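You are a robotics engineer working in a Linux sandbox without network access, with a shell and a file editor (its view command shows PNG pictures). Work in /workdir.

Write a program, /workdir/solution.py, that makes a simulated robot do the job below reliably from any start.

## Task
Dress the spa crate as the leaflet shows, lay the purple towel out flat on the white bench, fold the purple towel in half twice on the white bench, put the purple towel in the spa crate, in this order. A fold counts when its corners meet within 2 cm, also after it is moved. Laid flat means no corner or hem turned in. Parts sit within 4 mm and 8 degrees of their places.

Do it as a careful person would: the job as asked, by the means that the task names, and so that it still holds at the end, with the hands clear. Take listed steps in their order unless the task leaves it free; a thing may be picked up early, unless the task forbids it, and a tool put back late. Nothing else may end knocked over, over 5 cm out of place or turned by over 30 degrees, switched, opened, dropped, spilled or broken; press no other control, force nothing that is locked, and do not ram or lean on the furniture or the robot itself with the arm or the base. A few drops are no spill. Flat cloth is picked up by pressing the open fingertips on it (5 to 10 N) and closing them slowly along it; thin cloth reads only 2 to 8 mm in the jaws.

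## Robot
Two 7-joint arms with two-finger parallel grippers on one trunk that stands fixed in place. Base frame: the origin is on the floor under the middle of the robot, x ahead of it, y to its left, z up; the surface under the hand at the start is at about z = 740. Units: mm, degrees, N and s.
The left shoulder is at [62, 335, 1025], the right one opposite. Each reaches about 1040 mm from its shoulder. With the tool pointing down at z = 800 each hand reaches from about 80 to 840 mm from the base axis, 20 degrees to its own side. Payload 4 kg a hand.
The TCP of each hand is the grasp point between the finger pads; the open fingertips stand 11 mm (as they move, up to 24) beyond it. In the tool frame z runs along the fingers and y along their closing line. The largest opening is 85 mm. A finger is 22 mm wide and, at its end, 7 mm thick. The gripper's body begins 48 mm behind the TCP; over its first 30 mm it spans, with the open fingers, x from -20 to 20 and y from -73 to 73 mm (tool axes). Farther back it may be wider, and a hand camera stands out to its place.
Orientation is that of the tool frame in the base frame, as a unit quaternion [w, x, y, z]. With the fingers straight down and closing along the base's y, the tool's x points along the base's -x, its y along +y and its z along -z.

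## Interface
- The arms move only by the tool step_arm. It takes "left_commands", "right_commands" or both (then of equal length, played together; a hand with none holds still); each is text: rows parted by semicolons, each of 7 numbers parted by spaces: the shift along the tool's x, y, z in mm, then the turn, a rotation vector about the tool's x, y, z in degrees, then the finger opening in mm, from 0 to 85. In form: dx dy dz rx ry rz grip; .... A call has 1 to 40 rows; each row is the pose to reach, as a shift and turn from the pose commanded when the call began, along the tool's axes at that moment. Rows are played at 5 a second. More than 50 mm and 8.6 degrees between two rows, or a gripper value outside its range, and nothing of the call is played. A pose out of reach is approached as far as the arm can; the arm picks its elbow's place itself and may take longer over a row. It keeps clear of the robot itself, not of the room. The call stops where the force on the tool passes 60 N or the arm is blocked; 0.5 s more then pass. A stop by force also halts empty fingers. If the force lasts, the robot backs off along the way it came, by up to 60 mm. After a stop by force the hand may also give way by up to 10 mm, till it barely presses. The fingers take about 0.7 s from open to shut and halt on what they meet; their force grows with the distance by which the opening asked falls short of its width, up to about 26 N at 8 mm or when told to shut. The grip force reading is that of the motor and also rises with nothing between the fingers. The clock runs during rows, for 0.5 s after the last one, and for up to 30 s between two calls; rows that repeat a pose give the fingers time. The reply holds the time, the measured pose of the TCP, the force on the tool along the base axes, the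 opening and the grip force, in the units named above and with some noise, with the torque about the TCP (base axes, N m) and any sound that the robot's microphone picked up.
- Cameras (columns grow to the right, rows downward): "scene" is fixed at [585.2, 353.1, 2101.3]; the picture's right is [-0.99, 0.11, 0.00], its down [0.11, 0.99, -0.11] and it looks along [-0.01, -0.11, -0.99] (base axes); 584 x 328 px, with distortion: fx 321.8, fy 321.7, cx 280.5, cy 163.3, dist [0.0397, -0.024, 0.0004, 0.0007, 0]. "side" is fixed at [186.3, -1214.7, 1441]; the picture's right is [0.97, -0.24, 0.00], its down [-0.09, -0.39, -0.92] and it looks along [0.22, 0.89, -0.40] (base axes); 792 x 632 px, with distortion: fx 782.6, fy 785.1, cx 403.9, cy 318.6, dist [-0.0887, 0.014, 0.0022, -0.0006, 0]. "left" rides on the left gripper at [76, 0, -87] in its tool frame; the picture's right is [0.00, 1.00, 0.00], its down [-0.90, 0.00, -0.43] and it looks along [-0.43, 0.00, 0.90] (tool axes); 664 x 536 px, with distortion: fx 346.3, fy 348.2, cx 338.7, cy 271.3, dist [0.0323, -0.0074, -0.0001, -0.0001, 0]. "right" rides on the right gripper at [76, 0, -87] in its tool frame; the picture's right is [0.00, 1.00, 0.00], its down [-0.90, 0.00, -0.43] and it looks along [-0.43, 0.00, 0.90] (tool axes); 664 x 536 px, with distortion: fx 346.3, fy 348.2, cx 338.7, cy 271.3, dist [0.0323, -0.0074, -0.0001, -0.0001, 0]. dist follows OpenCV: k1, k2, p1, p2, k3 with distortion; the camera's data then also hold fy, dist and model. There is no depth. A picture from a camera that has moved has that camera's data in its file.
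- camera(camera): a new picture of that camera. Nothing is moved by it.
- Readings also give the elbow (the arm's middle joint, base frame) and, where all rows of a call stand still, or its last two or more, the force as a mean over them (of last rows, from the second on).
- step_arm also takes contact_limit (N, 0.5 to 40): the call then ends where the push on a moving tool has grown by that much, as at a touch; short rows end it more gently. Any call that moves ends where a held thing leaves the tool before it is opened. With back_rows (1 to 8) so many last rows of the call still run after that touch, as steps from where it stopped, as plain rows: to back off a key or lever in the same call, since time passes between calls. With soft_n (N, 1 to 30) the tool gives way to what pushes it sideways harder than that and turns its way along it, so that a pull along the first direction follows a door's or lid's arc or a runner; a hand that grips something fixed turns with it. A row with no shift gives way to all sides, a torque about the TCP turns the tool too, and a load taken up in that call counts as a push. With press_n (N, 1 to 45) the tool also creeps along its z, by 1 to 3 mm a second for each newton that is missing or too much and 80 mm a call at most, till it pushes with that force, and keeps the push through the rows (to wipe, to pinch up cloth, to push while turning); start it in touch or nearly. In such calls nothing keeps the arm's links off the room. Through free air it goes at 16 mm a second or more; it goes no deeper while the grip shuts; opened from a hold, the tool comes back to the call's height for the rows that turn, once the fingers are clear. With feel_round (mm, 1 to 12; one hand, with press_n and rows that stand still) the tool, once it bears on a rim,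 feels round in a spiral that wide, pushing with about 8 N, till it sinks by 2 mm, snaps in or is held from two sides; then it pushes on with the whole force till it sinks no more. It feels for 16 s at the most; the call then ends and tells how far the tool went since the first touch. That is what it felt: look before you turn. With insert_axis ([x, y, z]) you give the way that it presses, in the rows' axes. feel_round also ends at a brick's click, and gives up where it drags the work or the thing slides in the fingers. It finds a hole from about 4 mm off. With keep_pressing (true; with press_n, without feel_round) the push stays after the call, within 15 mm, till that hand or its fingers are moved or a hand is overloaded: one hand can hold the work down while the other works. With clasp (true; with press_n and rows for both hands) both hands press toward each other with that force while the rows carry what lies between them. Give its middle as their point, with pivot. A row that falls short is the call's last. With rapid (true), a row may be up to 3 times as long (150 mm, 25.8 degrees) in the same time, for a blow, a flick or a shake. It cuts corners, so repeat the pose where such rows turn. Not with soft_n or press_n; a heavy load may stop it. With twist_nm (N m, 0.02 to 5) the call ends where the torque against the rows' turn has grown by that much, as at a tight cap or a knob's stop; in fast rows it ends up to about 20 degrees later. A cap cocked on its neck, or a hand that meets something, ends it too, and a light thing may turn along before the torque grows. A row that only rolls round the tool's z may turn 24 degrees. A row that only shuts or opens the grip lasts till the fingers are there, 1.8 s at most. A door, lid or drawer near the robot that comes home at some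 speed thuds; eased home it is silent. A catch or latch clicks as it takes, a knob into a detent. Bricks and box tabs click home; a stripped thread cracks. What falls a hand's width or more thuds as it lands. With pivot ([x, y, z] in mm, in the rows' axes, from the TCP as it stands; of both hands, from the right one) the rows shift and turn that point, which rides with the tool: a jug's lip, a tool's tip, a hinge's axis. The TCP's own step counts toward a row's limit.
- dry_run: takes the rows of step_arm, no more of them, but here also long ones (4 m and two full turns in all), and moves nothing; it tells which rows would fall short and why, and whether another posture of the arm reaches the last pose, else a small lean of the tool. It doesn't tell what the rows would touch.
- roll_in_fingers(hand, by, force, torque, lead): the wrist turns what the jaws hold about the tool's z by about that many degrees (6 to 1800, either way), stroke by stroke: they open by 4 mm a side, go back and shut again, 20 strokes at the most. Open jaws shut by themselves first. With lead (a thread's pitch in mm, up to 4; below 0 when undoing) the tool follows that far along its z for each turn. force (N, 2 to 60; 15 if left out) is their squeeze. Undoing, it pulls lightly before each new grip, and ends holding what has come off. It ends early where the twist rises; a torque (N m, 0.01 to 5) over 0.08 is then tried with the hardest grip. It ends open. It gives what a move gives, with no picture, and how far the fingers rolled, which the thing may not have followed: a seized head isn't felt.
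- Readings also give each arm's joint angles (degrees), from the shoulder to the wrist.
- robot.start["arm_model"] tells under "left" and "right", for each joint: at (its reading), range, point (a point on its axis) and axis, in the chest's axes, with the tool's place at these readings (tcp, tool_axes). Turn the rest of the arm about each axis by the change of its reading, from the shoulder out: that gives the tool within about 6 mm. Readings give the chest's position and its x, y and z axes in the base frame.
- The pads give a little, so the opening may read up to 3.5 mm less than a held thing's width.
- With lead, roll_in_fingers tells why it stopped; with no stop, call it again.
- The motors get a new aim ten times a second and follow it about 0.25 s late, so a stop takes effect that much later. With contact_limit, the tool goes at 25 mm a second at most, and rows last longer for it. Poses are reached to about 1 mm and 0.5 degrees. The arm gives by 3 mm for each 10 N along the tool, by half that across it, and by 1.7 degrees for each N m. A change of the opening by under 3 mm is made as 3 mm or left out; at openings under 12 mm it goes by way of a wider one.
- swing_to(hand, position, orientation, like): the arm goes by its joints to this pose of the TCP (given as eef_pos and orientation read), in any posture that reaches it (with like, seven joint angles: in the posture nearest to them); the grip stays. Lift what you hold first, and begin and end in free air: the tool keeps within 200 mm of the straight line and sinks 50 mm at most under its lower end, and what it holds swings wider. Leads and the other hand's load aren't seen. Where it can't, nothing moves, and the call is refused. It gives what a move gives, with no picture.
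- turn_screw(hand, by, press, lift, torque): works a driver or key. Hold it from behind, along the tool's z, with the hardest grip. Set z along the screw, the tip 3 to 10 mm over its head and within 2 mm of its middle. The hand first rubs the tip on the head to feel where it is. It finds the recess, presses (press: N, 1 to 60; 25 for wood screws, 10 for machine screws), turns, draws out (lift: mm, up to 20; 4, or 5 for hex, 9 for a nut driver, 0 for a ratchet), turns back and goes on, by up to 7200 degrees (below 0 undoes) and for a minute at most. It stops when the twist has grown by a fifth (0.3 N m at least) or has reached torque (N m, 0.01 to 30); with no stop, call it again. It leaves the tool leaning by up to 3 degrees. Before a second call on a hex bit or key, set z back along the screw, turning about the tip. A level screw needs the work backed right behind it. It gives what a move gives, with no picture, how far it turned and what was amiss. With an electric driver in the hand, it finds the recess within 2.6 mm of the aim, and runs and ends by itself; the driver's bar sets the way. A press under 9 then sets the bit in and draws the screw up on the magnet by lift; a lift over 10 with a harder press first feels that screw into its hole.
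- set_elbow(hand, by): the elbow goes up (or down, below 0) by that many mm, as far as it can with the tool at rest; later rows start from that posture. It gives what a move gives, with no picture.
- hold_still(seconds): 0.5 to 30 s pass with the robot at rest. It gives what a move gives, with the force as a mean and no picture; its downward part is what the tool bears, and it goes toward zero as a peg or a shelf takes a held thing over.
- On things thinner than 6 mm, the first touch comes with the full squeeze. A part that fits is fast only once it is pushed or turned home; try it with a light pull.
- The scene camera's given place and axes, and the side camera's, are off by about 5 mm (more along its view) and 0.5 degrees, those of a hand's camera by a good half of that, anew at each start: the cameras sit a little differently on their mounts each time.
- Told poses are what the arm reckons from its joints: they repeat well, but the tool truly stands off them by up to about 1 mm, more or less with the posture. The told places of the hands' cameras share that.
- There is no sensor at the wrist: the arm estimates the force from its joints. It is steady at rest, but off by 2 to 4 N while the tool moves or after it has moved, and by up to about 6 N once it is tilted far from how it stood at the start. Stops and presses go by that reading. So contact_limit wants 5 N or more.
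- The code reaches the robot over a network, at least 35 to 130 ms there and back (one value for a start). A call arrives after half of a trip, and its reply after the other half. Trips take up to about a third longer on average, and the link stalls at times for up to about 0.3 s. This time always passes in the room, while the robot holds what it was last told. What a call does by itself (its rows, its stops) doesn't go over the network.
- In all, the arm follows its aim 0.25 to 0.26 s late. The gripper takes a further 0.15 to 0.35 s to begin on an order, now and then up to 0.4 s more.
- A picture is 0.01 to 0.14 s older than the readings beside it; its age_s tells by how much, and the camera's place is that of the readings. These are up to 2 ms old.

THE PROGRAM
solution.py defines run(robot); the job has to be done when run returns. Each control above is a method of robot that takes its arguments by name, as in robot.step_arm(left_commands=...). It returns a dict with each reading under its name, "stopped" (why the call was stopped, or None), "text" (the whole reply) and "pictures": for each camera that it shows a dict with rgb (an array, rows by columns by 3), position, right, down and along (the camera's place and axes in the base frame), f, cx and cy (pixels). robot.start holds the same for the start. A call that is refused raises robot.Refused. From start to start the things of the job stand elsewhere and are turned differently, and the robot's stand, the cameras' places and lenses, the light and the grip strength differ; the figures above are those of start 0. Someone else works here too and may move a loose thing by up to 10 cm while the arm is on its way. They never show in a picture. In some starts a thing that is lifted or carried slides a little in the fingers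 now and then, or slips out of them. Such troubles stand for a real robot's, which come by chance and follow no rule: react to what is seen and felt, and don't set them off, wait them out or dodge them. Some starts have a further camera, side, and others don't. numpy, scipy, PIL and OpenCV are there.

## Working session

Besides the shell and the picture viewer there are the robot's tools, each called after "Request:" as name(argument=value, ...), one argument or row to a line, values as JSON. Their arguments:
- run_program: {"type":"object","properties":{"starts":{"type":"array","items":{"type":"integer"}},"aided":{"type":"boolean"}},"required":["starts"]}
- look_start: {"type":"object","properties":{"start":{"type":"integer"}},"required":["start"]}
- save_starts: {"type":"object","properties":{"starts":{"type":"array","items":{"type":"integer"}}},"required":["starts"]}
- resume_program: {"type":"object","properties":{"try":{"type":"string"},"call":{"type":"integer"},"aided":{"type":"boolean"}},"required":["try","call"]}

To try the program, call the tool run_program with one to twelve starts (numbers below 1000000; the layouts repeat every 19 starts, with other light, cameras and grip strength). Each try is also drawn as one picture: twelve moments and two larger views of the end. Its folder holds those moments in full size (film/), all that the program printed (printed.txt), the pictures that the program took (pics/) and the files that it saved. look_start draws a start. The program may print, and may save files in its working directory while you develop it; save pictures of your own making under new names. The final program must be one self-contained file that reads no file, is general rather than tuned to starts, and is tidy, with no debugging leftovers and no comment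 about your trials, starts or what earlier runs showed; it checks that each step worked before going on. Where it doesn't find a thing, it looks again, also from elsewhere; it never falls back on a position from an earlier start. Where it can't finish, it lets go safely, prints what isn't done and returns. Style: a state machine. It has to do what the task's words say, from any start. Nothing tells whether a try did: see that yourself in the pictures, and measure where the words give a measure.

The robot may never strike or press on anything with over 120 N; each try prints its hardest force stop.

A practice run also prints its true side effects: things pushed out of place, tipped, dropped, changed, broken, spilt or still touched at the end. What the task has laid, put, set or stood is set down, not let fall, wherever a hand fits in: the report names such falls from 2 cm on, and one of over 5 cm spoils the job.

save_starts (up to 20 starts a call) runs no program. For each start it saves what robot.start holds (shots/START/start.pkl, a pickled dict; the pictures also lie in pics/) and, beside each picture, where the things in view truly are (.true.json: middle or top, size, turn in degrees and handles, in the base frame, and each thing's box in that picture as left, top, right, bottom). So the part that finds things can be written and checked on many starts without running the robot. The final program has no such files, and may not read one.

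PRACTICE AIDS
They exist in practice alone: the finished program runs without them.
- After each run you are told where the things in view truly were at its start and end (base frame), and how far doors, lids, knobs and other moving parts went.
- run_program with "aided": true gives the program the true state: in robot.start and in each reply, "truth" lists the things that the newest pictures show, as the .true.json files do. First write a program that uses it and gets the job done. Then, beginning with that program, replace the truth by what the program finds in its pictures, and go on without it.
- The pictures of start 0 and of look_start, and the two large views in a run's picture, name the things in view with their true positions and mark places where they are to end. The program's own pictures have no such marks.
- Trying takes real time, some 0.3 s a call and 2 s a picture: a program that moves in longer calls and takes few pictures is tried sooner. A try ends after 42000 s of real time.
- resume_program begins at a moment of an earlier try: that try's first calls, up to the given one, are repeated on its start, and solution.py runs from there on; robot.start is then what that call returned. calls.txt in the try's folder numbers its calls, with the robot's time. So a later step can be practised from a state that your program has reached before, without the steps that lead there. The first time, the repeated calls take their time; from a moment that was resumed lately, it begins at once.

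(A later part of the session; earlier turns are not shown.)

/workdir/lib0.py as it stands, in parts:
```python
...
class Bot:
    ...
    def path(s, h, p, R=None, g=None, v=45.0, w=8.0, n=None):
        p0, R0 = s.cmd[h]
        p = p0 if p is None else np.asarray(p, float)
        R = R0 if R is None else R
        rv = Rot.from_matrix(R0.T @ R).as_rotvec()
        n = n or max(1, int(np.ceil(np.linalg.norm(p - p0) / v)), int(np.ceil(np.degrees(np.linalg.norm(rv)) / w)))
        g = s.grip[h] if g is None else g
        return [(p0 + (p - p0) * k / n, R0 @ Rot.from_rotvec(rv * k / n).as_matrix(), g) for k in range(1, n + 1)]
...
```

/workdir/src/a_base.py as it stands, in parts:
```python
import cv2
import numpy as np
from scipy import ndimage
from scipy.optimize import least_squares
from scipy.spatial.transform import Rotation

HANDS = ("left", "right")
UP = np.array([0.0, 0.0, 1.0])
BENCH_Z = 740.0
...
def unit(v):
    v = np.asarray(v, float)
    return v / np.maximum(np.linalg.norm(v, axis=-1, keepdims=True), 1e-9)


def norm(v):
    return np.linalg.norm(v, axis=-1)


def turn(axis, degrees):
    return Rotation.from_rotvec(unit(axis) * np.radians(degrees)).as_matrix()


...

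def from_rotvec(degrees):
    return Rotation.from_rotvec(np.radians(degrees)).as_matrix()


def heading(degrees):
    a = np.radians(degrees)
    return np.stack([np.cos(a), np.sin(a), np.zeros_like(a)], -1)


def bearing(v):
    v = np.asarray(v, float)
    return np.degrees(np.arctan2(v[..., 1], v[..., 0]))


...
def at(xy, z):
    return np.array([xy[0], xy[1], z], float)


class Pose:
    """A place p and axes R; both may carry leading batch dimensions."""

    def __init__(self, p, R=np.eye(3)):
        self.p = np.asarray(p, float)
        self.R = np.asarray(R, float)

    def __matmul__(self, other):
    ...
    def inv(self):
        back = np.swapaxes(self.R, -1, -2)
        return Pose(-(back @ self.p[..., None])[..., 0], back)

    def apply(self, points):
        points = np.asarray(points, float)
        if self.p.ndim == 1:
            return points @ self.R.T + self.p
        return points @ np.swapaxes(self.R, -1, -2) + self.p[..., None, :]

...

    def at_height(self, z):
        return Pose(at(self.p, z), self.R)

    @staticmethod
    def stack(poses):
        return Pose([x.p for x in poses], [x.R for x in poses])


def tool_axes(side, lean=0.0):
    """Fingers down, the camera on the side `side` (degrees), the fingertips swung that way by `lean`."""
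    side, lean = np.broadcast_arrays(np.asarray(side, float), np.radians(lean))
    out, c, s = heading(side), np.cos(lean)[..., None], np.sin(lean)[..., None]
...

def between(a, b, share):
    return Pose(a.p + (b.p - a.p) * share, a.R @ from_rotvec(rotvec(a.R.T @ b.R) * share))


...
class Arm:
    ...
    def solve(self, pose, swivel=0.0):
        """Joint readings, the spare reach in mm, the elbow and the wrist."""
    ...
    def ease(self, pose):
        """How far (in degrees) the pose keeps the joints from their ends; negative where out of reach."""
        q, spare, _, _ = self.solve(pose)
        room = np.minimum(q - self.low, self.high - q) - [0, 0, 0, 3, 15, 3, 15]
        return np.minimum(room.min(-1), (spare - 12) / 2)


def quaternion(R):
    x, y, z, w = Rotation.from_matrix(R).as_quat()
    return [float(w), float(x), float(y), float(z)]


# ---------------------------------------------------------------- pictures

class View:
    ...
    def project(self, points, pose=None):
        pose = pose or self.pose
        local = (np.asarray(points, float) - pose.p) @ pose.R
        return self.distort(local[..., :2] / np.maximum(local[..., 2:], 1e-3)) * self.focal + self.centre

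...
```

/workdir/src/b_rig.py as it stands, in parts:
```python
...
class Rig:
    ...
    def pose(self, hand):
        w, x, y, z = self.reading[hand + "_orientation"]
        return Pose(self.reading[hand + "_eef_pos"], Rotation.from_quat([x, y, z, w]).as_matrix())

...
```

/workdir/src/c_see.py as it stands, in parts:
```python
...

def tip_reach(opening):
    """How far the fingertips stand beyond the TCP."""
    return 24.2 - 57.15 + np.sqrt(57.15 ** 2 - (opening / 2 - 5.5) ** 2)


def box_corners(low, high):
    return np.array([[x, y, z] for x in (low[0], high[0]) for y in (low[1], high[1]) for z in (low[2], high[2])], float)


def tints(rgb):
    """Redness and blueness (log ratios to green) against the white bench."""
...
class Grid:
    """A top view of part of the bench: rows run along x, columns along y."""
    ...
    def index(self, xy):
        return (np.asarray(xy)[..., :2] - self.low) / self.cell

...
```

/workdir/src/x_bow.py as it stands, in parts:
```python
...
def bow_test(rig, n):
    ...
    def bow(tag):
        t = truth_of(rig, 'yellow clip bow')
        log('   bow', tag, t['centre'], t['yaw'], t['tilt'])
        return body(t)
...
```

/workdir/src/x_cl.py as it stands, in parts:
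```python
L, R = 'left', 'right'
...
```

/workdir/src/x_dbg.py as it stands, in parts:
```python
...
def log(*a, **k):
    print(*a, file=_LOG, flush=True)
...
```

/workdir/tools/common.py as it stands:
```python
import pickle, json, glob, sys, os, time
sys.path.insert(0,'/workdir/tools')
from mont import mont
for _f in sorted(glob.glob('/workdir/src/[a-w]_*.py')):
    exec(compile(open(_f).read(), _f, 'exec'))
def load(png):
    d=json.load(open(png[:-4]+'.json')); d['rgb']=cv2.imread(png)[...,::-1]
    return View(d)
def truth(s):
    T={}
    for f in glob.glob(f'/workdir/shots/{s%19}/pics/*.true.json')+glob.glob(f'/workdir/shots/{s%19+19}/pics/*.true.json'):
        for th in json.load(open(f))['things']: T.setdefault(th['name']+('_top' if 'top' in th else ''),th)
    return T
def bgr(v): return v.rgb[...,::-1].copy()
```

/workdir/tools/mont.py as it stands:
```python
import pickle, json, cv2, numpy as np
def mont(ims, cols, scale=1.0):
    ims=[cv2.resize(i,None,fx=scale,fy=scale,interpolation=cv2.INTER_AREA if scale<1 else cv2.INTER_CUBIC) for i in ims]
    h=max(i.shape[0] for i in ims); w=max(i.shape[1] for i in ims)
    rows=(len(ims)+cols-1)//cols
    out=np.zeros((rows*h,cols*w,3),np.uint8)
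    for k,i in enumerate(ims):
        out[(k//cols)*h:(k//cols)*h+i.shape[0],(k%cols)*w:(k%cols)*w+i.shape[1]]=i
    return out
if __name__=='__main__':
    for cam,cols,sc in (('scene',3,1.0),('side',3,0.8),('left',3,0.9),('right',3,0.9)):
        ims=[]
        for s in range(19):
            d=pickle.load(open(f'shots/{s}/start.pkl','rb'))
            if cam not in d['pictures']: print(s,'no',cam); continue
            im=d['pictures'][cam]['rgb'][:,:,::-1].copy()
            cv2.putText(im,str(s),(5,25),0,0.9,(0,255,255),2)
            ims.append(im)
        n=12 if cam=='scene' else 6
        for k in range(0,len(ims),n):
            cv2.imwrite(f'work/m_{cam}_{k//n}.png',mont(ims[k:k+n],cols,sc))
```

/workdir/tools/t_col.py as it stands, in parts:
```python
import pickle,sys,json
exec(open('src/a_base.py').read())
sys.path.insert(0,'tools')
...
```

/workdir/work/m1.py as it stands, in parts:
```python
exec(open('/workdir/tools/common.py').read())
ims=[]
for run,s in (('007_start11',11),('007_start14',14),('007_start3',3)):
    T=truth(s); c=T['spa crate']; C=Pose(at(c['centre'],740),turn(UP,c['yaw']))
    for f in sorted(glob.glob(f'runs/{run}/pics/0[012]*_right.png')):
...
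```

View /workdir/work/a.png

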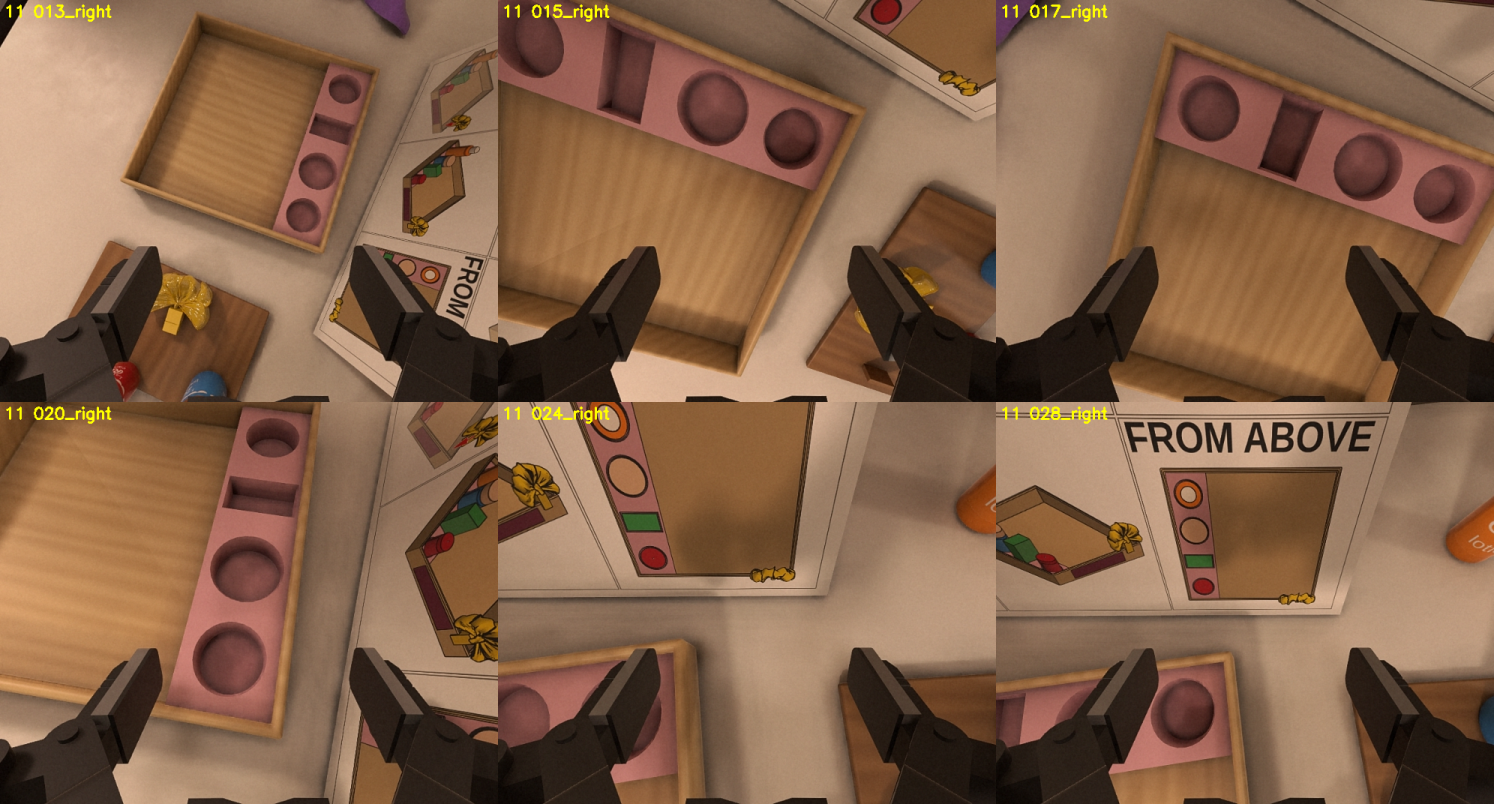

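```bash
cd /workdir; cat > work/m2.py <<'E'
exec(open('/workdir/tools/common.py').read())
def ortho(v,C,z,lo=(-140,-140),hi=(-55,140),cell=0.25):
    g=Grid(lo,hi,cell); P=C.apply(np.dstack([g.xy,np.full(g.xy.shape[:2],z-740.)]).reshape(-1,3)).reshape(*g.xy.shape[:2],3)
    px=v.project(P).astype(np.float32)
    im=cv2.remap(bgr(v),px[...,0],px[...,1],cv2.INTER_CUBIC)
    return g,im
T=truth(11); c=T['spa crate']; C=Pose(at(c['centre'],740),turn(UP,c['yaw']))
ims=[]
for f in ('015','017','020'):
    v=load(f'runs/007_start11/pics/{f}_right.png')
    g,im=ortho(v,C,766)
    im=cv2.convertScaleAbs(im,alpha=1.5)
    for y,r in ((93,21.5),(31,24.5),(-93,21.5)):
        i=g.index(np.array([-99.,y])); cv2.circle(im,(int(i[1]),int(i[0])),int(r*4),(0,255,0),1)
    a=g.index(np.array([-99-26.5,-31-14.5]));b=g.index(np.array([-99+26.5,-31+14.5])); cv2.rectangle(im,(int(a[1]),int(a[0])),(int(b[1]),int(b[0])),(0,255,0),1)
    ims.append(im)
cv2.imwrite('work/a.png',np.vstack(ims))
im=cv2.imread('runs/007_start11/pics/024_right.png')[0:300,0:460]
im2=cv2.imread('runs/007_start11/pics/028_right.png')[40:300,0:480]
cv2.imwrite('work/b.png',np.vstack([cv2.resize(im[150:],(1380,450),interpolation=cv2.INTER_CUBIC),cv2.resize(im2,(1380,747),interpolation=cv2.INTER_CUBIC)]))
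E
python3 work/m2.py
```

```text
(no output)
```

View /workdir/work/a.png

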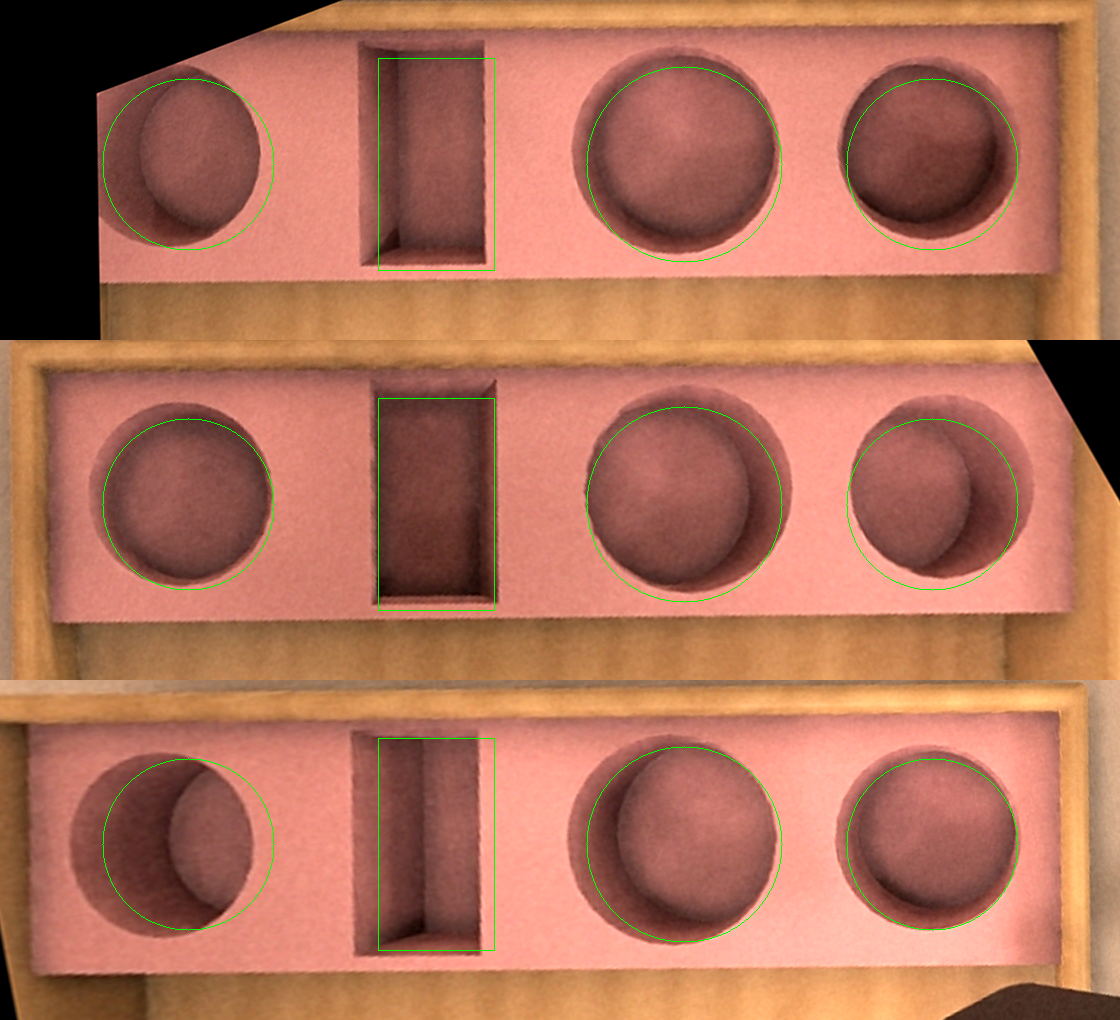

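View /workdir/work/b.png

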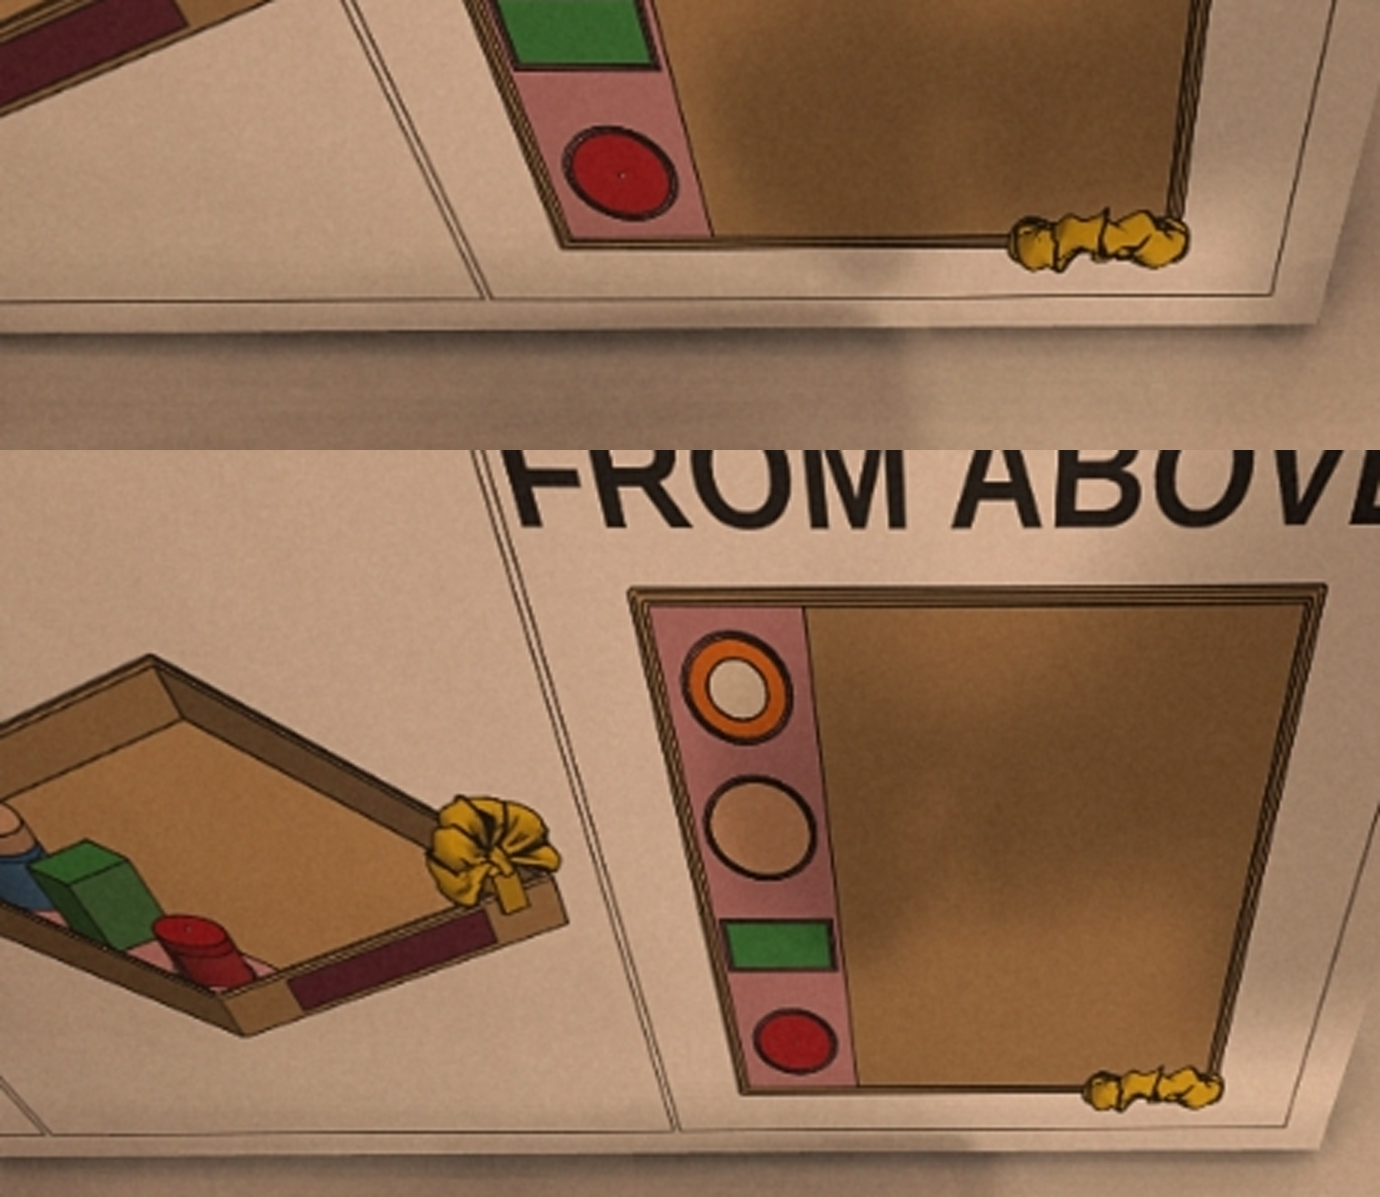

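```bash
cd /workdir; cat > work/m3.py <<'E'
exec(open('/workdir/tools/common.py').read())
ims=[]
for s,f in ((11,'028'),(11,'024'),(5,'029')):
    T=truth(s); c=T['spa crate leaflet']; print(c)
    C=Pose(at(c['centre'],0),turn(UP,c['yaw']))
    o=C.apply([0,-91,741.]); ex=C.R[:,0]; ey=unit(C.apply([0,77,1005.])-o)
    v=load(f'runs/007_start{s}/pics/{f}_right.png')
    U,V=np.meshgrid(np.arange(70,215,0.2),np.arange(135,0,-0.2))
    P=o+U[...,None]*ex+V[...,None]*ey
    px=v.project(P).astype(np.float32)
    ims.append(cv2.convertScaleAbs(cv2.remap(bgr(v),px[...,0],px[...,1],cv2.INTER_CUBIC),alpha=1.4))
cv2.imwrite('work/a.png',np.hstack(ims[:2]))
cv2.imwrite('work/r0.png',ims[0]);cv2.imwrite('work/r1.png',ims[1]);cv2.imwrite('work/r2.png',ims[2])
E
python3 work/m3.py
```

```text
{'name': 'spa crate leaflet', 'centre': [876.0, 78.0, 873.0], 'size': [420.0, 193.0, 265.0], 'yaw': -97.0, 'tilt': 0, 'foot_top_z': [740.0, 1005.0], 'box': [445, 240, 565, 363]}
{'name': 'spa crate leaflet', 'centre': [876.0, 78.0, 873.0], 'size': [420.0, 193.0, 265.0], 'yaw': -97.0, 'tilt': 0, 'foot_top_z': [740.0, 1005.0], 'box': [445, 240, 565, 363]}
{'name': 'spa crate leaflet', 'centre': [842.0, 230.0, 873.0], 'size': [420.0, 193.0, 265.0], 'yaw': -88.0, 'tilt': 0, 'foot_top_z': [740.0, 1005.0], 'box': [318, 157, 553, 360]}
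```

View /workdir/work/a.png

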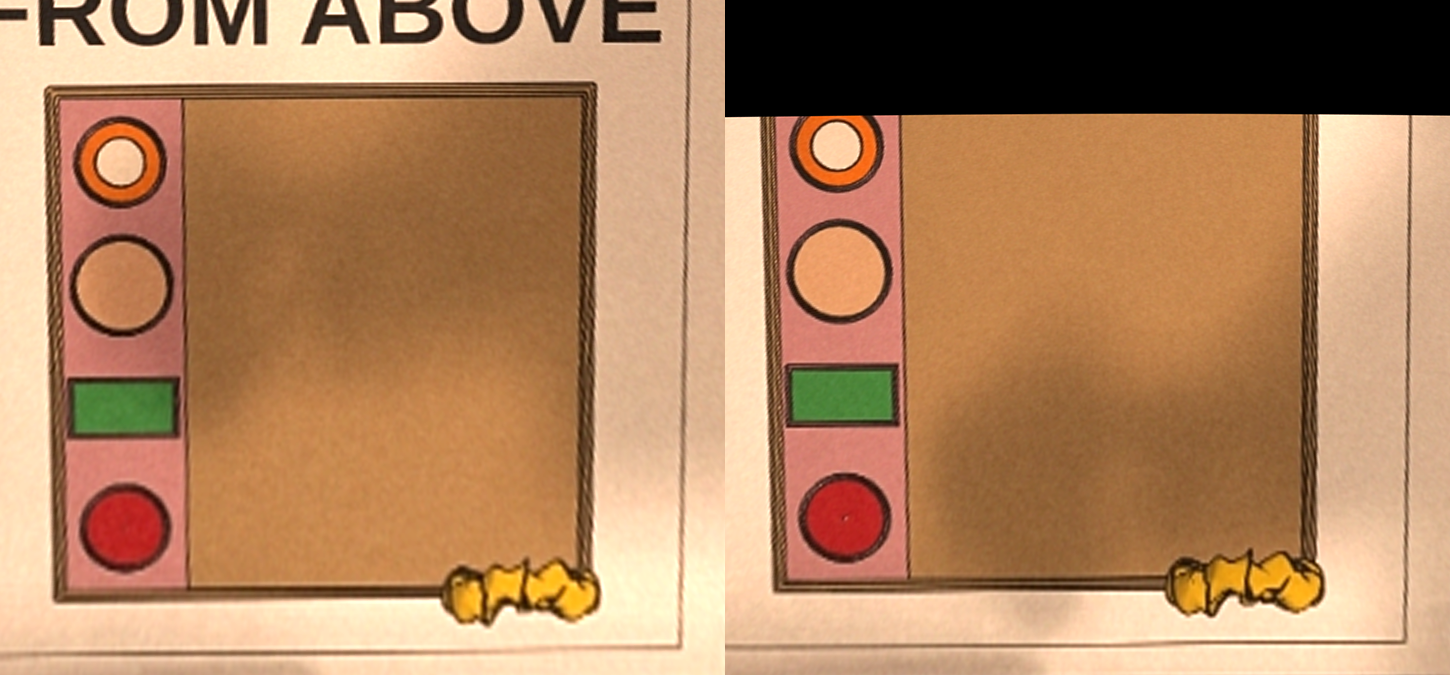

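```bash
cd /workdir; grep -v push runs/009_start11/log.txt | cut -c1-170 | head -40; ls runs/009_start11/pics/*.png runs/009_start14/pics/*.png | xargs -n1 basename | tr '\n' ' '; grep -E "goal|released|show" runs/009_start14/log.txt runs/009_start1/log.txt | cut -c1-150
```

```text
   bow start [588.0, -139.0, 761.0] -178.0 80
ease 14.951783974750583
   bow above [588.0, -139.0, 761.0] -178.0 80
at bow t25 r [ 587.4 -136.4  771.8] F [ 0.6  1.1 -0.7] open 85.1 0.1   
   bow around [588.0, -139.0, 761.0] -178.0 80
half t28 r [ 587.4 -136.1  772.3] F [0.9 2.2 2.4] open 58.3 8.1   
shut t31 r [ 588.  -135.7  773. ] F [-0.3  1.5  3.7] open 50.0 42.7   
   bow held [588.0, -141.0, 761.0] -179.0 80
lifted t32 r [ 587.7 -136.8  881.3] F [ 0.8  0.8 -2.3] open 50.0 42.7   
   bow lifted [588.0, -142.0, 870.0] -179.0 80
grasp [ 0.2 10.2  7.1]
left view 16.617110314153535 -90 70
show -90 6.486810593807419
show -135 29.69712668577452
   bow shown -135 [520.0, -60.0, 949.0] -136.0 0
show -180 50.84380949627386
   bow shown -180 [519.0, -59.0, 950.0] 179.0 0
show -45 0.9763939198542317
show 0 19.209768098984554
   bow shown 0 [520.0, -59.0, 950.0] -1.0 0
show 45 46.18518050920625
   bow shown 45 [520.0, -59.0, 949.0] 47.0 2
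show 90 38.17583855754613
   bow shown 90 [518.0, -59.0, 948.0] 92.0 2
goal 0 [492. 232. 811.] [np.float64(44.200117514550215), np.float64(-53.87926425252709)]
   bow above [490.0, 230.0, 825.0] -174.0 3
   bow aligned [492.0, 232.0, 825.0] -174.0 3
crate {'name': 'spa crate', 'centre': [596.0, 105.0, 758.0], 'size': [270.0, 262.0, 36.0], 'yaw': -180.0, 'tilt': 0, 'foot_top_z': [740.0, 776.0]}
   bow released [494.0, 240.0, 804.0] -179.0 16
press t99 r [493.7 239.9 862.8] F [ 1.2 -0.5  2.3] open 0.0 35.8   
press t100 r [493.9 239.9 862.7] F [ 1.2 -0.5  5.1] open 0.0 36.3   
press t101 r [494.7 240.5 862.5] F [ 1.5 -1.   7.7] open 0.0 36.6   
press t102 r [495.3 241.  862.1] F [ 1.9 -0.4 11.3] open 0.0 35.3   
press t103 r [495.2 241.2 862. ] F [ 2.1 -0.1 14.1] open 0.0 34.8   
press t104 r [495.8 241.8 862. ] F [ 2.6  0.  16.1] open 0.0 34.9   
press t106 r [496.2 242.1 861.8] F [ 2.7  0.3 20.1] open 0.0 34.8   
press t107 r [496.8 242.8 861.7] F [ 3.2  0.8 23.5] open 0.0 34.7   
press t108 r [496.9 243.4 861.7] F [ 3.4  0.5 26.4] open 0.0 34.4   
press t109 r [496.7 244.1 861.5] F [ 3.5  1.6 28.9] open 0.0 34.7   
   bow pressed [495.0, 232.0, 801.0] -180.0 0
000_left.png 000_right.png 000_scene.png 000_side.png 005_right.png 007_right.png 010_right.png 015_right.png 017_right.png 022_left.png 025_left.png 028_left.png 030_left.png 032_left.png 036_right.png 039_right.png 041_right.png 047_right.png 051_right.png 056_right.png 060_right.png 061_right.png 065_right.png 068_right.png 070_right.png 087_right.png 000_left.png 000_right.png 000_scene.png 000_side.png 005_right.png 007_right.png 010_right.png 014_right.png 017_right.png 022_left.png 024_left.png 026_left.png 029_left.png 031_left.png 033_left.png 037_right.png 040_right.png 042_right.png 046_right.png 049_right.png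 051_right.png 054_right.png 056_right.png 071_right.png runs/009_start14/log.txt:show -90 14.516376395015726
runs/009_start14/log.txt:   bow shown -90 [522.0, -59.0, 950.0] -91.0 0
runs/009_start14/log.txt:show -135 33.60358546446892
runs/009_start14/log.txt:   bow shown -135 [521.0, -60.0, 951.0] -136.0 0
runs/009_start14/log.txt:show -180 52.835524052479926
runs/009_start14/log.txt:   bow shown -180 [520.0, -61.0, 951.0] 179.0 0
runs/009_start14/log.txt:show -45 9.883743926784959
runs/009_start14/log.txt:show 0 23.59587509589258
runs/009_start14/log.txt:   bow shown 0 [520.0, -59.0, 950.0] -1.0 0
runs/009_start14/log.txt:show 45 46.08803109689626
runs/009_start14/log.txt:   bow shown 45 [520.0, -60.0, 951.0] 44.0 0
runs/009_start14/log.txt:show 90 30.006521091971678
runs/009_start14/log.txt:   bow shown 90 [519.0, -60.0, 951.0] 89.0 0
runs/009_start14/log.txt:goal 0 [418.  63. 811.] [np.float64(49.22262808712827), np.float64(50.04006858900583)]
runs/009_start14/log.txt:   bow released [417.0, 69.0, 799.0] -112.0 0
runs/009_start1/log.txt:show -90 6.924258488298179
runs/009_start1/log.txt:show -135 30.174681658862525
runs/009_start1/log.txt:   bow shown -135 [521.0, -60.0, 950.0] -136.0 0
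runs/009_start1/log.txt:show -180 50.44691058618456
runs/009_start1/log.txt:   bow shown -180 [520.0, -60.0, 950.0] 179.0 0
runs/009_start1/log.txt:show -45 1.4426658559939796
runs/009_start1/log.txt:show 0 19.675762707652254
runs/009_start1/log.txt:   bow shown 0 [520.0, -59.0, 949.0] -1.0 0
runs/009_start1/log.txt:show 45 46.72663651761907
runs/009_start1/log.txt:   bow shown 45 [520.0, -60.0, 951.0] 45.0 0
runs/009_start1/log.txt:show 90 38.92887126609328
runs/009_start1/log.txt:   bow shown 90 [521.0, -61.0, 950.0] 89.0 1
runs/009_start1/log.txt:goal 0 [616. 209. 811.] [np.float64(23.842152897211918), np.float64(-83.55888480860267)]
runs/009_start1/log.txt:   bow released [616.0, 211.0, 799.0] 95.0 0
```

```bash
cd /workdir; cat > work/m4.py <<'E'
exec(open('/workdir/tools/common.py').read())
def crop(f,p,r=70,n=360):
    v=load(f); c=v.project(np.array(p,float)); d=norm(v.pose.p-p); h=r*346/d
    M=np.array([[n/(2*h),0,n/2-c[0]*n/(2*h)],[0,n/(2*h),n/2-c[1]*n/(2*h)]])
    im=cv2.convertScaleAbs(cv2.warpAffine(bgr(v),M,(n,n),flags=cv2.INTER_CUBIC),alpha=1.3)
    cv2.putText(im,f.split('start')[1].replace('/pics/',' ')[:-4],(3,15),0,0.5,(0,255,255),1); return im
ims=[crop(f'runs/009_start14/pics/{k}_left.png',[520,-60,950]) for k in('022','026','029','033')]
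ims+=[crop(f'runs/009_start14/pics/{k}_right.png',[417,69,799]) for k in('049','051','054','056')]
ims+=[crop('runs/009_start14/pics/005_right.png',truth(14)['yellow clip bow']['centre'])]
im=cv2.imread('runs/007_start11/pics/024_right.png')[60:160,0:100]; ims.append(cv2.convertScaleAbs(cv2.resize(im,(360,360),interpolation=cv2.INTER_CUBIC),alpha=1.3))
im=cv2.imread('work/r1.png')[490:670,430:610]; ims.append(cv2.resize(im,(360,360),interpolation=cv2.INTER_CUBIC))
im=cv2.imread('runs/007_start11/pics/020_right.png')[260:360,564:664]; ims.append(cv2.convertScaleAbs(cv2.resize(im,(360,360),interpolation=cv2.INTER_CUBIC),alpha=1.3))
cv2.imwrite('work/a.png',mont(ims,4,1.0))
E
python3 work/m4.py
```

```text
(no output)
```

View /workdir/work/a.png

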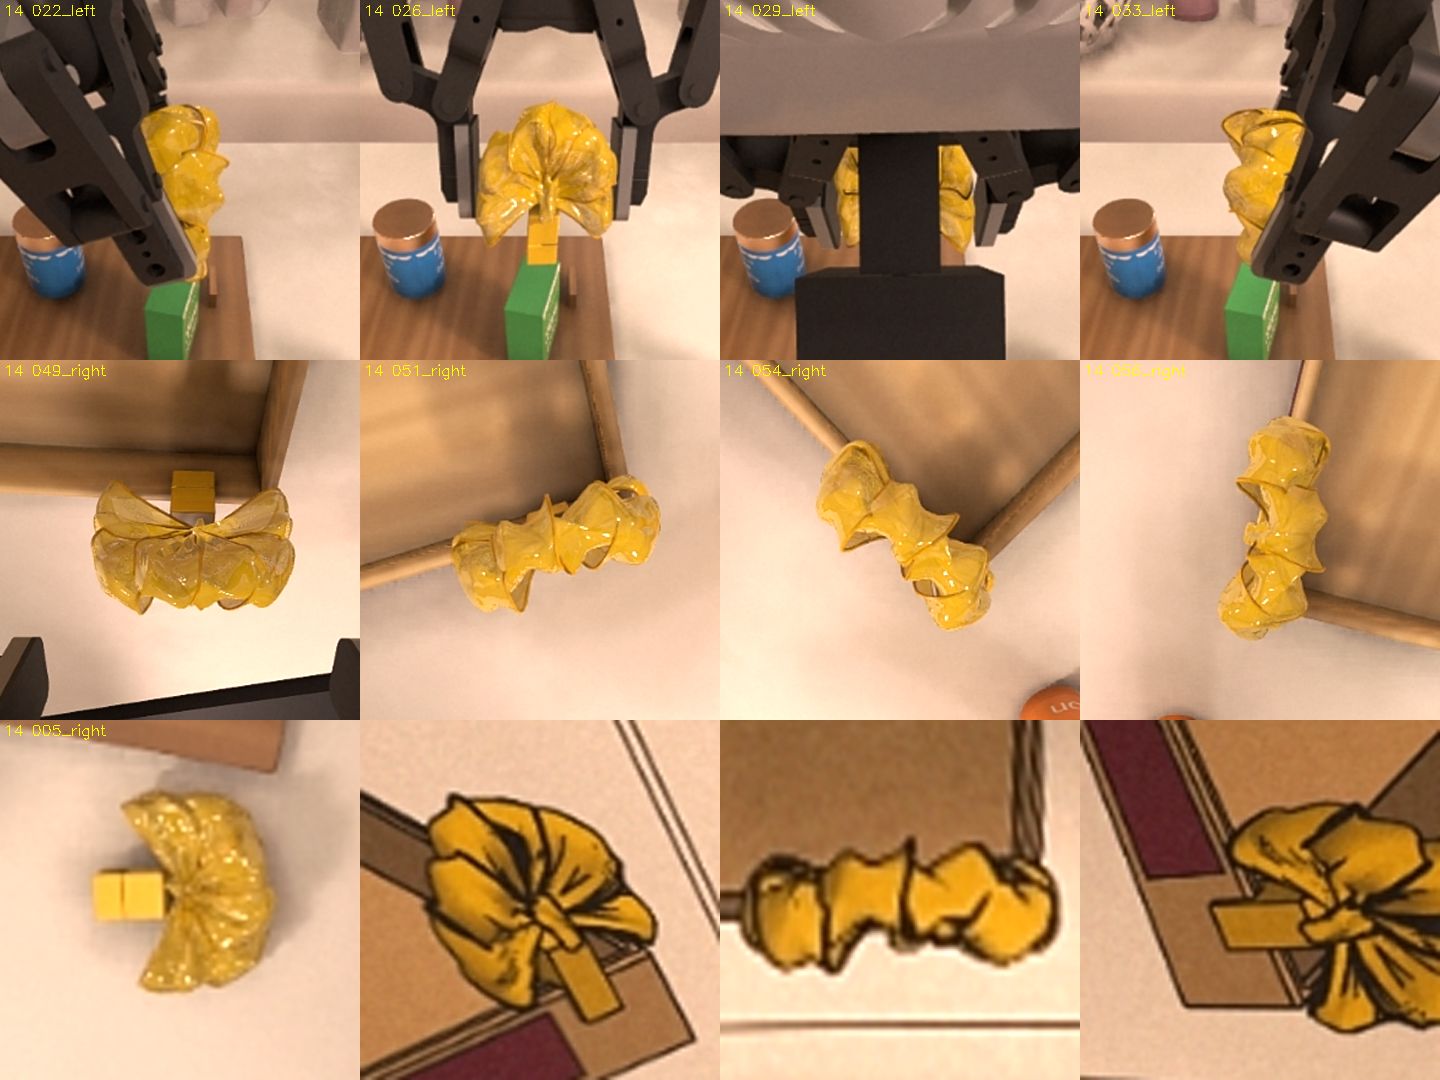

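```bash
cd /workdir; mkdir -p old; cp -r src old/src0; cp exp.py old/exp0.py
python3 - <<'E'
s=open('src/a_base.py').read()
i=s.index('# ---------------------------------------------------------------- pictures')
s=s[:i].rstrip()+'\n'
s=s.replace('''import cv2
import numpy as np
from scipy import ndimage
from scipy.optimize import least_squares
from scipy.spatial.transform import Rotation
''','''from functools import cached_property
from itertools import product

import cv2
import numpy as np
from scipy import ndimage
from scipy.spatial.transform import Rotation
''')
s=s.replace('''def from_rotvec(degrees):
    return Rotation.from_rotvec(np.radians(degrees)).as_matrix()
''','''def from_rotvec(degrees):
    return Rotation.from_rotvec(np.radians(degrees)).as_matrix()


def angle_between(a, b):
    return np.degrees(np.arccos(np.clip((unit(a) * unit(b)).sum(-1), -1, 1)))
''')
s=s.replace('''def turn(axis, degrees):
    return Rotation.from_rotvec(unit(axis) * np.radians(degrees)).as_matrix()
''','''def turn(axis, degrees):
    return from_rotvec(unit(axis) * np.asarray(degrees, float)[..., None])
''')
s=s.replace('''        self.p = np.asarray(p, float)
        self.R = np.asarray(R, float)
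''','''        p, R = np.asarray(p, float), np.asarray(R, float)
        batch = np.broadcast_shapes(p.shape[:-1], R.shape[:-2])
        self.p, self.R = np.broadcast_to(p, batch + (3,)), np.broadcast_to(R, batch + (3, 3))
''')
s=s.replace("def __init__(self, p, R=np.eye(3)):","def __init__(self, p=(0, 0, 0), R=np.eye(3)):")
s=s.replace('''    def at_height(self, z):
        return Pose(at(self.p, z), self.R)
''','''    def at_height(self, z):
        return Pose(at(self.p, z), self.R)

    def nudged(self, change, axes=np.eye(3)):
        """Shifted and turned about its own place by six numbers (mm, degrees) along the given axes."""
        return Pose(self.p + change[..., :3] @ axes.T, from_rotvec(change[..., 3:6] @ axes.T) @ self.R)

    @property
    def yaw(self):
        return bearing(self.R[..., 0])
''')
s=s.replace('''def between(a, b, share):''','''def box_corners(low, high):
    return np.array(list(product(*zip(low, high))), float)


def between(a, b, share):''')
s=s.replace('''        return np.minimum(room.min(-1), (spare - 12) / 2)
''','''        return np.min([room.min(-1), np.abs(q[..., 5]) - 12, (spare - 12) / 2], axis=0)
''')
s=s.replace('''def quaternion(R):
    x, y, z, w = Rotation.from_matrix(R).as_quat()
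    return [float(w), float(x), float(y), float(z)]
''','''def tip_reach(opening):
    """How far the fingertips stand beyond the TCP."""
    return 24.2 - 57.15 + np.sqrt(57.15 ** 2 - (opening / 2 - 5.5) ** 2)
''')
open('src/a_base.py','w').write(s)
E
rm src/c_see.py; mv src/b_rig.py src/d_rig.py
cat > src/b_view.py <<'E'


# ---------------------------------------------------------------- pictures

COLOURS = {
    "purple": lambda red, blue: (blue > 0.27) & (red > 0) & (red < blue),
    "pink": lambda red, blue: (red > 0.14) & (red < 0.6) & (blue > -0.08) & (blue < 0.22),
    "wood": lambda red, blue: (red > 0.08) & (red < 0.6) & (blue < -0.2) & (blue > -0.62),
    "white": lambda red, blue: np.hypot(red, blue) < 0.12,
    "yellow": lambda red, blue: (blue < -0.6) & (red > -0.1) & (red < 0.33),
    "orange": lambda red, blue: (blue < -0.62) & (red > 0.38),
    "red": lambda red, blue: (red > 0.85) & (blue > -0.3) & (blue < 0.6),
    "green": lambda red, blue: (red < -0.25) & (blue < -0.15),
    "blue": lambda red, blue: (red < -0.2) & (blue > 0.15),
}


class View:
    """One picture with its camera; a hand's camera comes with the correction of its mount and the fingers' place."""

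    def __init__(self, picture, mount=Pose(), tool=None, opening=85.0):
        self.rgb = np.ascontiguousarray(picture["rgb"], np.uint8)
        axes = np.array([picture["right"], picture["down"], picture["along"]], float).T
        self.told = Pose(picture["position"], Rotation.from_matrix(axes).as_matrix())
        self.pose = self.told @ mount
        self.tool, self.opening = tool, opening
        self.focal = np.array([picture["f"], picture.get("fy", picture["f"])], float)
        self.centre = np.array([picture["cx"], picture["cy"]], float)
        self.dist = np.array(picture.get("dist", np.zeros(5)), float)
        self.size = np.array(self.rgb.shape[1::-1])

    def distort(self, xy):
        k1, k2, p1, p2, k3 = self.dist
        x, y = xy[..., 0], xy[..., 1]
        r2 = np.minimum(x * x + y * y, 3.0)
        gain = 1 + r2 * (k1 + r2 * (k2 + r2 * k3))
        return np.stack([x * gain + 2 * p1 * x * y + p2 * (r2 + 2 * x * x),
                         y * gain + p1 * (r2 + 2 * y * y) + 2 * p2 * x * y], -1)

    def project(self, points, pose=None):
        local = (pose or self.pose).inv().apply(points)
        xy = np.clip(local[..., :2] / np.maximum(local[..., 2:], 1.0), -20, 20)
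        return self.distort(xy) * self.focal + self.centre

    def rays(self, pixels):
        seen = (np.asarray(pixels, float) - self.centre) / self.focal
        xy = seen.copy()
        for _ in range(6):
            xy += seen - self.distort(xy)
        return unit(np.concatenate([xy, np.ones_like(xy[..., :1])], -1) @ self.pose.R.T)

    def on_plane(self, pixels, z):
        rays = self.rays(pixels)
        return self.pose.p + rays * ((z - self.pose.p[2]) / np.minimum(rays[..., 2], -1e-3))[..., None]

    def pixel_size(self, point):
        """What a pixel measures at the point, in mm."""
        return max((point - self.pose.p) @ self.pose.R[:, 2], 30.0) / self.focal[0]

    def cover(self, points, margin=0):
        """The pixels that the convex hull of the points covers."""
        canvas = np.zeros(self.rgb.shape[:2], np.uint8)
        hull = cv2.convexHull(np.round(self.project(points)).astype(np.int32))
        cv2.fillConvexPoly(canvas, hull, 1)
        if margin >= 1:
            cv2.polylines(canvas, [hull], True, 1, int(2 * margin))
        return canvas > 0

    @cached_property
    def hidden(self):
        """The pixels that the camera's own fingers take, and the picture's border."""
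        mask = np.ones(self.rgb.shape[:2], bool)
        mask[3:-3, 3:-3] = False
        tip, half = tip_reach(self.opening), self.opening / 2
        for side in (1, -1) if self.tool else ():
            finger = box_corners((-12, half, tip - 40), (12, half + 14, tip + 1))
            links = np.vstack([box_corners((-18, half - 1, tip - 52), (18, half + 26, tip - 38)),
                               box_corners((-21, 8, -85), (21, 70, -78))])
            for points in (finger, links):
                mask |= self.cover(self.tool.apply(points * [1, side, 1]), 3)
        return mask

    @cached_property
    def tones(self):
        """Redness and blueness (log ratios to green, against the white bench) and log brightness."""
        level = np.log(cv2.GaussianBlur(self.rgb.astype(np.float32), (0, 0), 0.7) + 4)
        red, blue = level[..., 0] - level[..., 1], level[..., 2] - level[..., 1]
        pale = (np.hypot(red - 0.17, blue + 0.16) < 0.11) & (self.rgb[..., 1] > 110)
        white = (np.median(red[pale]), np.median(blue[pale])) if pale.mean() > 0.05 else (0.17, -0.16)
        return {"red": red - white[0], "blue": blue - white[1], "light": level[..., 1]}

    def mask(self, colour):
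        return COLOURS[colour](self.tones["red"], self.tones["blue"]) & (self.rgb.max(-1) > 14)


def sample(image, pixels, outside=0.0):
    return ndimage.map_coordinates(image.astype(np.float32, copy=False), np.moveaxis(pixels, -1, 0)[::-1],
                                   order=1, cval=outside)


class Grid:
    """A top view of part of the bench: rows run along x, columns along y."""

    def __init__(self, low, high, cell):
        self.low, self.cell = np.array(low, float), cell
        self.xy = np.stack(np.meshgrid(*[np.arange(a, b, cell) for a, b in zip(low, high)], indexing="ij"), -1)

    def draw(self, view, image, z, outside=0.0):
        return sample(image, view.project(np.dstack([self.xy, np.full(self.xy.shape[:2], z)])), outside)

    def index(self, xy):
        return (np.asarray(xy)[..., :2] - self.low) / self.cell

    def place(self, index):
        return self.low + np.asarray(index) * self.cell


def locate(views, marks, yaws, cell=5.0):
    """Where on the bench a pattern of marks (colour, weight, points) fits the views best: its pose and its score."""
    grid = Grid((0, -650), (1200, 900), cell)
    layers = {}
    for colour, _, points in marks:
        for z in set(points[:, 2]) - {z for c, z in layers if c == colour}:
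            seen = [grid.draw(v, np.where(v.hidden, 0, v.mask(colour) - 0.25), BENCH_Z + z) for v in views]
            layers[colour, z] = np.clip(np.sum(seen, 0), 0, 0.75) / 0.75
    rim = int(260 / cell)
    rows, columns = np.array(grid.xy.shape[:2]) - 2 * rim
    best = (-np.inf, None)
    for yaw in yaws:
        score = np.zeros((rows, columns), np.float32)
        for colour, weight, points in marks:
            for (i, j), z in zip(np.round(points @ turn(UP, yaw)[:2].T / cell).astype(int) + rim, points[:, 2]):
                score += weight / len(points) * layers[colour, z][i:i + rows, j:j + columns]
        score = cv2.GaussianBlur(score, (0, 0), 1.0)
        if score.max() > best[0]:
            index = np.array(np.unravel_index(score.argmax(), score.shape)) + rim
            best = (score.max(), Pose(at(grid.place(index), BENCH_Z), turn(UP, yaw)))
    return best[1], best[0]


def fit(residuals, sigmas, scales=(8, 4, 2, 1, 1, 1)):
    """Robust least squares for numbers expected within their sigmas of zero: the numbers and the cost left."""
    sigmas = np.asarray(sigmas, float)
    x, probes = np.zeros(len(sigmas)), np.vstack([np.zeros(len(sigmas)), 0.05 * np.eye(len(sigmas))])
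    for scale in scales:
        r = residuals(x + probes)
        slopes, weights = (r[1:] - r[0]) / 0.05, 1 / (1 + (r[0] / scale) ** 2)
        x = x - np.linalg.solve(slopes * weights @ slopes.T + np.diag(sigmas ** -2.0),
                                slopes @ (weights * r[0]) + x / sigmas ** 2)
    return x, np.log1p(residuals(x[None])[0] ** 2).sum() + ((x / sigmas) ** 2).sum()


def lattice(xs, ys, z):
    return np.array(list(product(xs, ys, [z])), float)
E
cat > tools/common.py <<'E'
import pickle, json, glob, sys, os, time
sys.path.insert(0,'/workdir/tools')
from mont import mont
for _f in sorted(glob.glob('/workdir/src/[a-w]_*.py')):
    exec(compile(open(_f).read(), _f, 'exec'))
def load(png,opening=85.,mount=Pose()):
    d=json.load(open(png[:-4]+'.json')); d['rgb']=cv2.imread(png)[...,::-1]
    v=View(d,mount,None,opening); v.name=png
    if png[:-4].endswith(('left','right')):
        a=np.radians(25.5); Rc=np.array([[0,1,0],[-np.cos(a),0,-np.sin(a)],[-np.sin(a),0,np.cos(a)]]).T
        v.tool=v.told@Pose([76,0,-87],Rc).inv()
    return v
def truth(s):
    T={}
    for f in glob.glob(f'/workdir/shots/{s%19}/pics/*.true.json')+glob.glob(f'/workdir/shots/{s%19+19}/pics/*.true.json'):
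        for th in json.load(open(f))['things']: T.setdefault(th['name']+('_top' if 'top' in th else ''),th)
    return T
def body(t):
    x = heading(t['yaw']); a = np.radians(t['tilt'])
    z = np.cos(a) * UP + np.sin(a) * heading(t['yaw'] - 90)
    return Pose(t['centre'], np.stack([x, np.cross(z, x), z], -1))
def flat(t): return Pose(at(t['centre'],740),turn(UP,t['yaw']))
def bgr(v): return v.rgb[...,::-1].copy()
np.set_printoptions(suppress=True,linewidth=170,precision=2)
E
cat > work/m5.py <<'E'
exec(open('/workdir/tools/common.py').read())
ims=[]
for s in (11,14,3,5):
    c=truth(s)['spa crate leaflet']; C=Pose(at(c['centre'],0),turn(UP,c['yaw']))
    o=C.apply([0,-91,741.]); ex=C.R[:,0]; ey=unit(C.apply([0,77,1005.])-o)
    v=load(f'shots/{s}/pics/000_scene.png')
    U,V=np.meshgrid(np.arange(-240,240,1.),np.arange(340,-20,-1.))
    px=v.project(o+U[...,None]*ex+V[...,None]*ey).astype(np.float32)
    ims.append(cv2.remap(bgr(v),px[...,0],px[...,1],cv2.INTER_CUBIC))
    if s in(11,14):
        v=load(f'runs/007_start{s}/pics/008_right.png'); B=flat(truth(s)['spa goods board'])
        px=v.project(B.apply(np.dstack([U/1.5,(V-160)/1.5,0*U+8]))).astype(np.float32)
        ims.append(cv2.remap(bgr(v),px[...,0],px[...,1],cv2.INTER_CUBIC))
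cv2.imwrite('work/a.png',mont(ims,3,1.0))
E
python3 work/m5.py
```

```text
Traceback (most recent call last):
  File "/workdir/work/m5.py", line 4, in <module>
    c=truth(s)['spa crate leaflet']; C=Pose(at(c['centre'],0),turn(UP,c['yaw']))
      ~~~~~~~~^^^^^^^^^^^^^^^^^^^^^
KeyError: 'spa crate leaflet'
```

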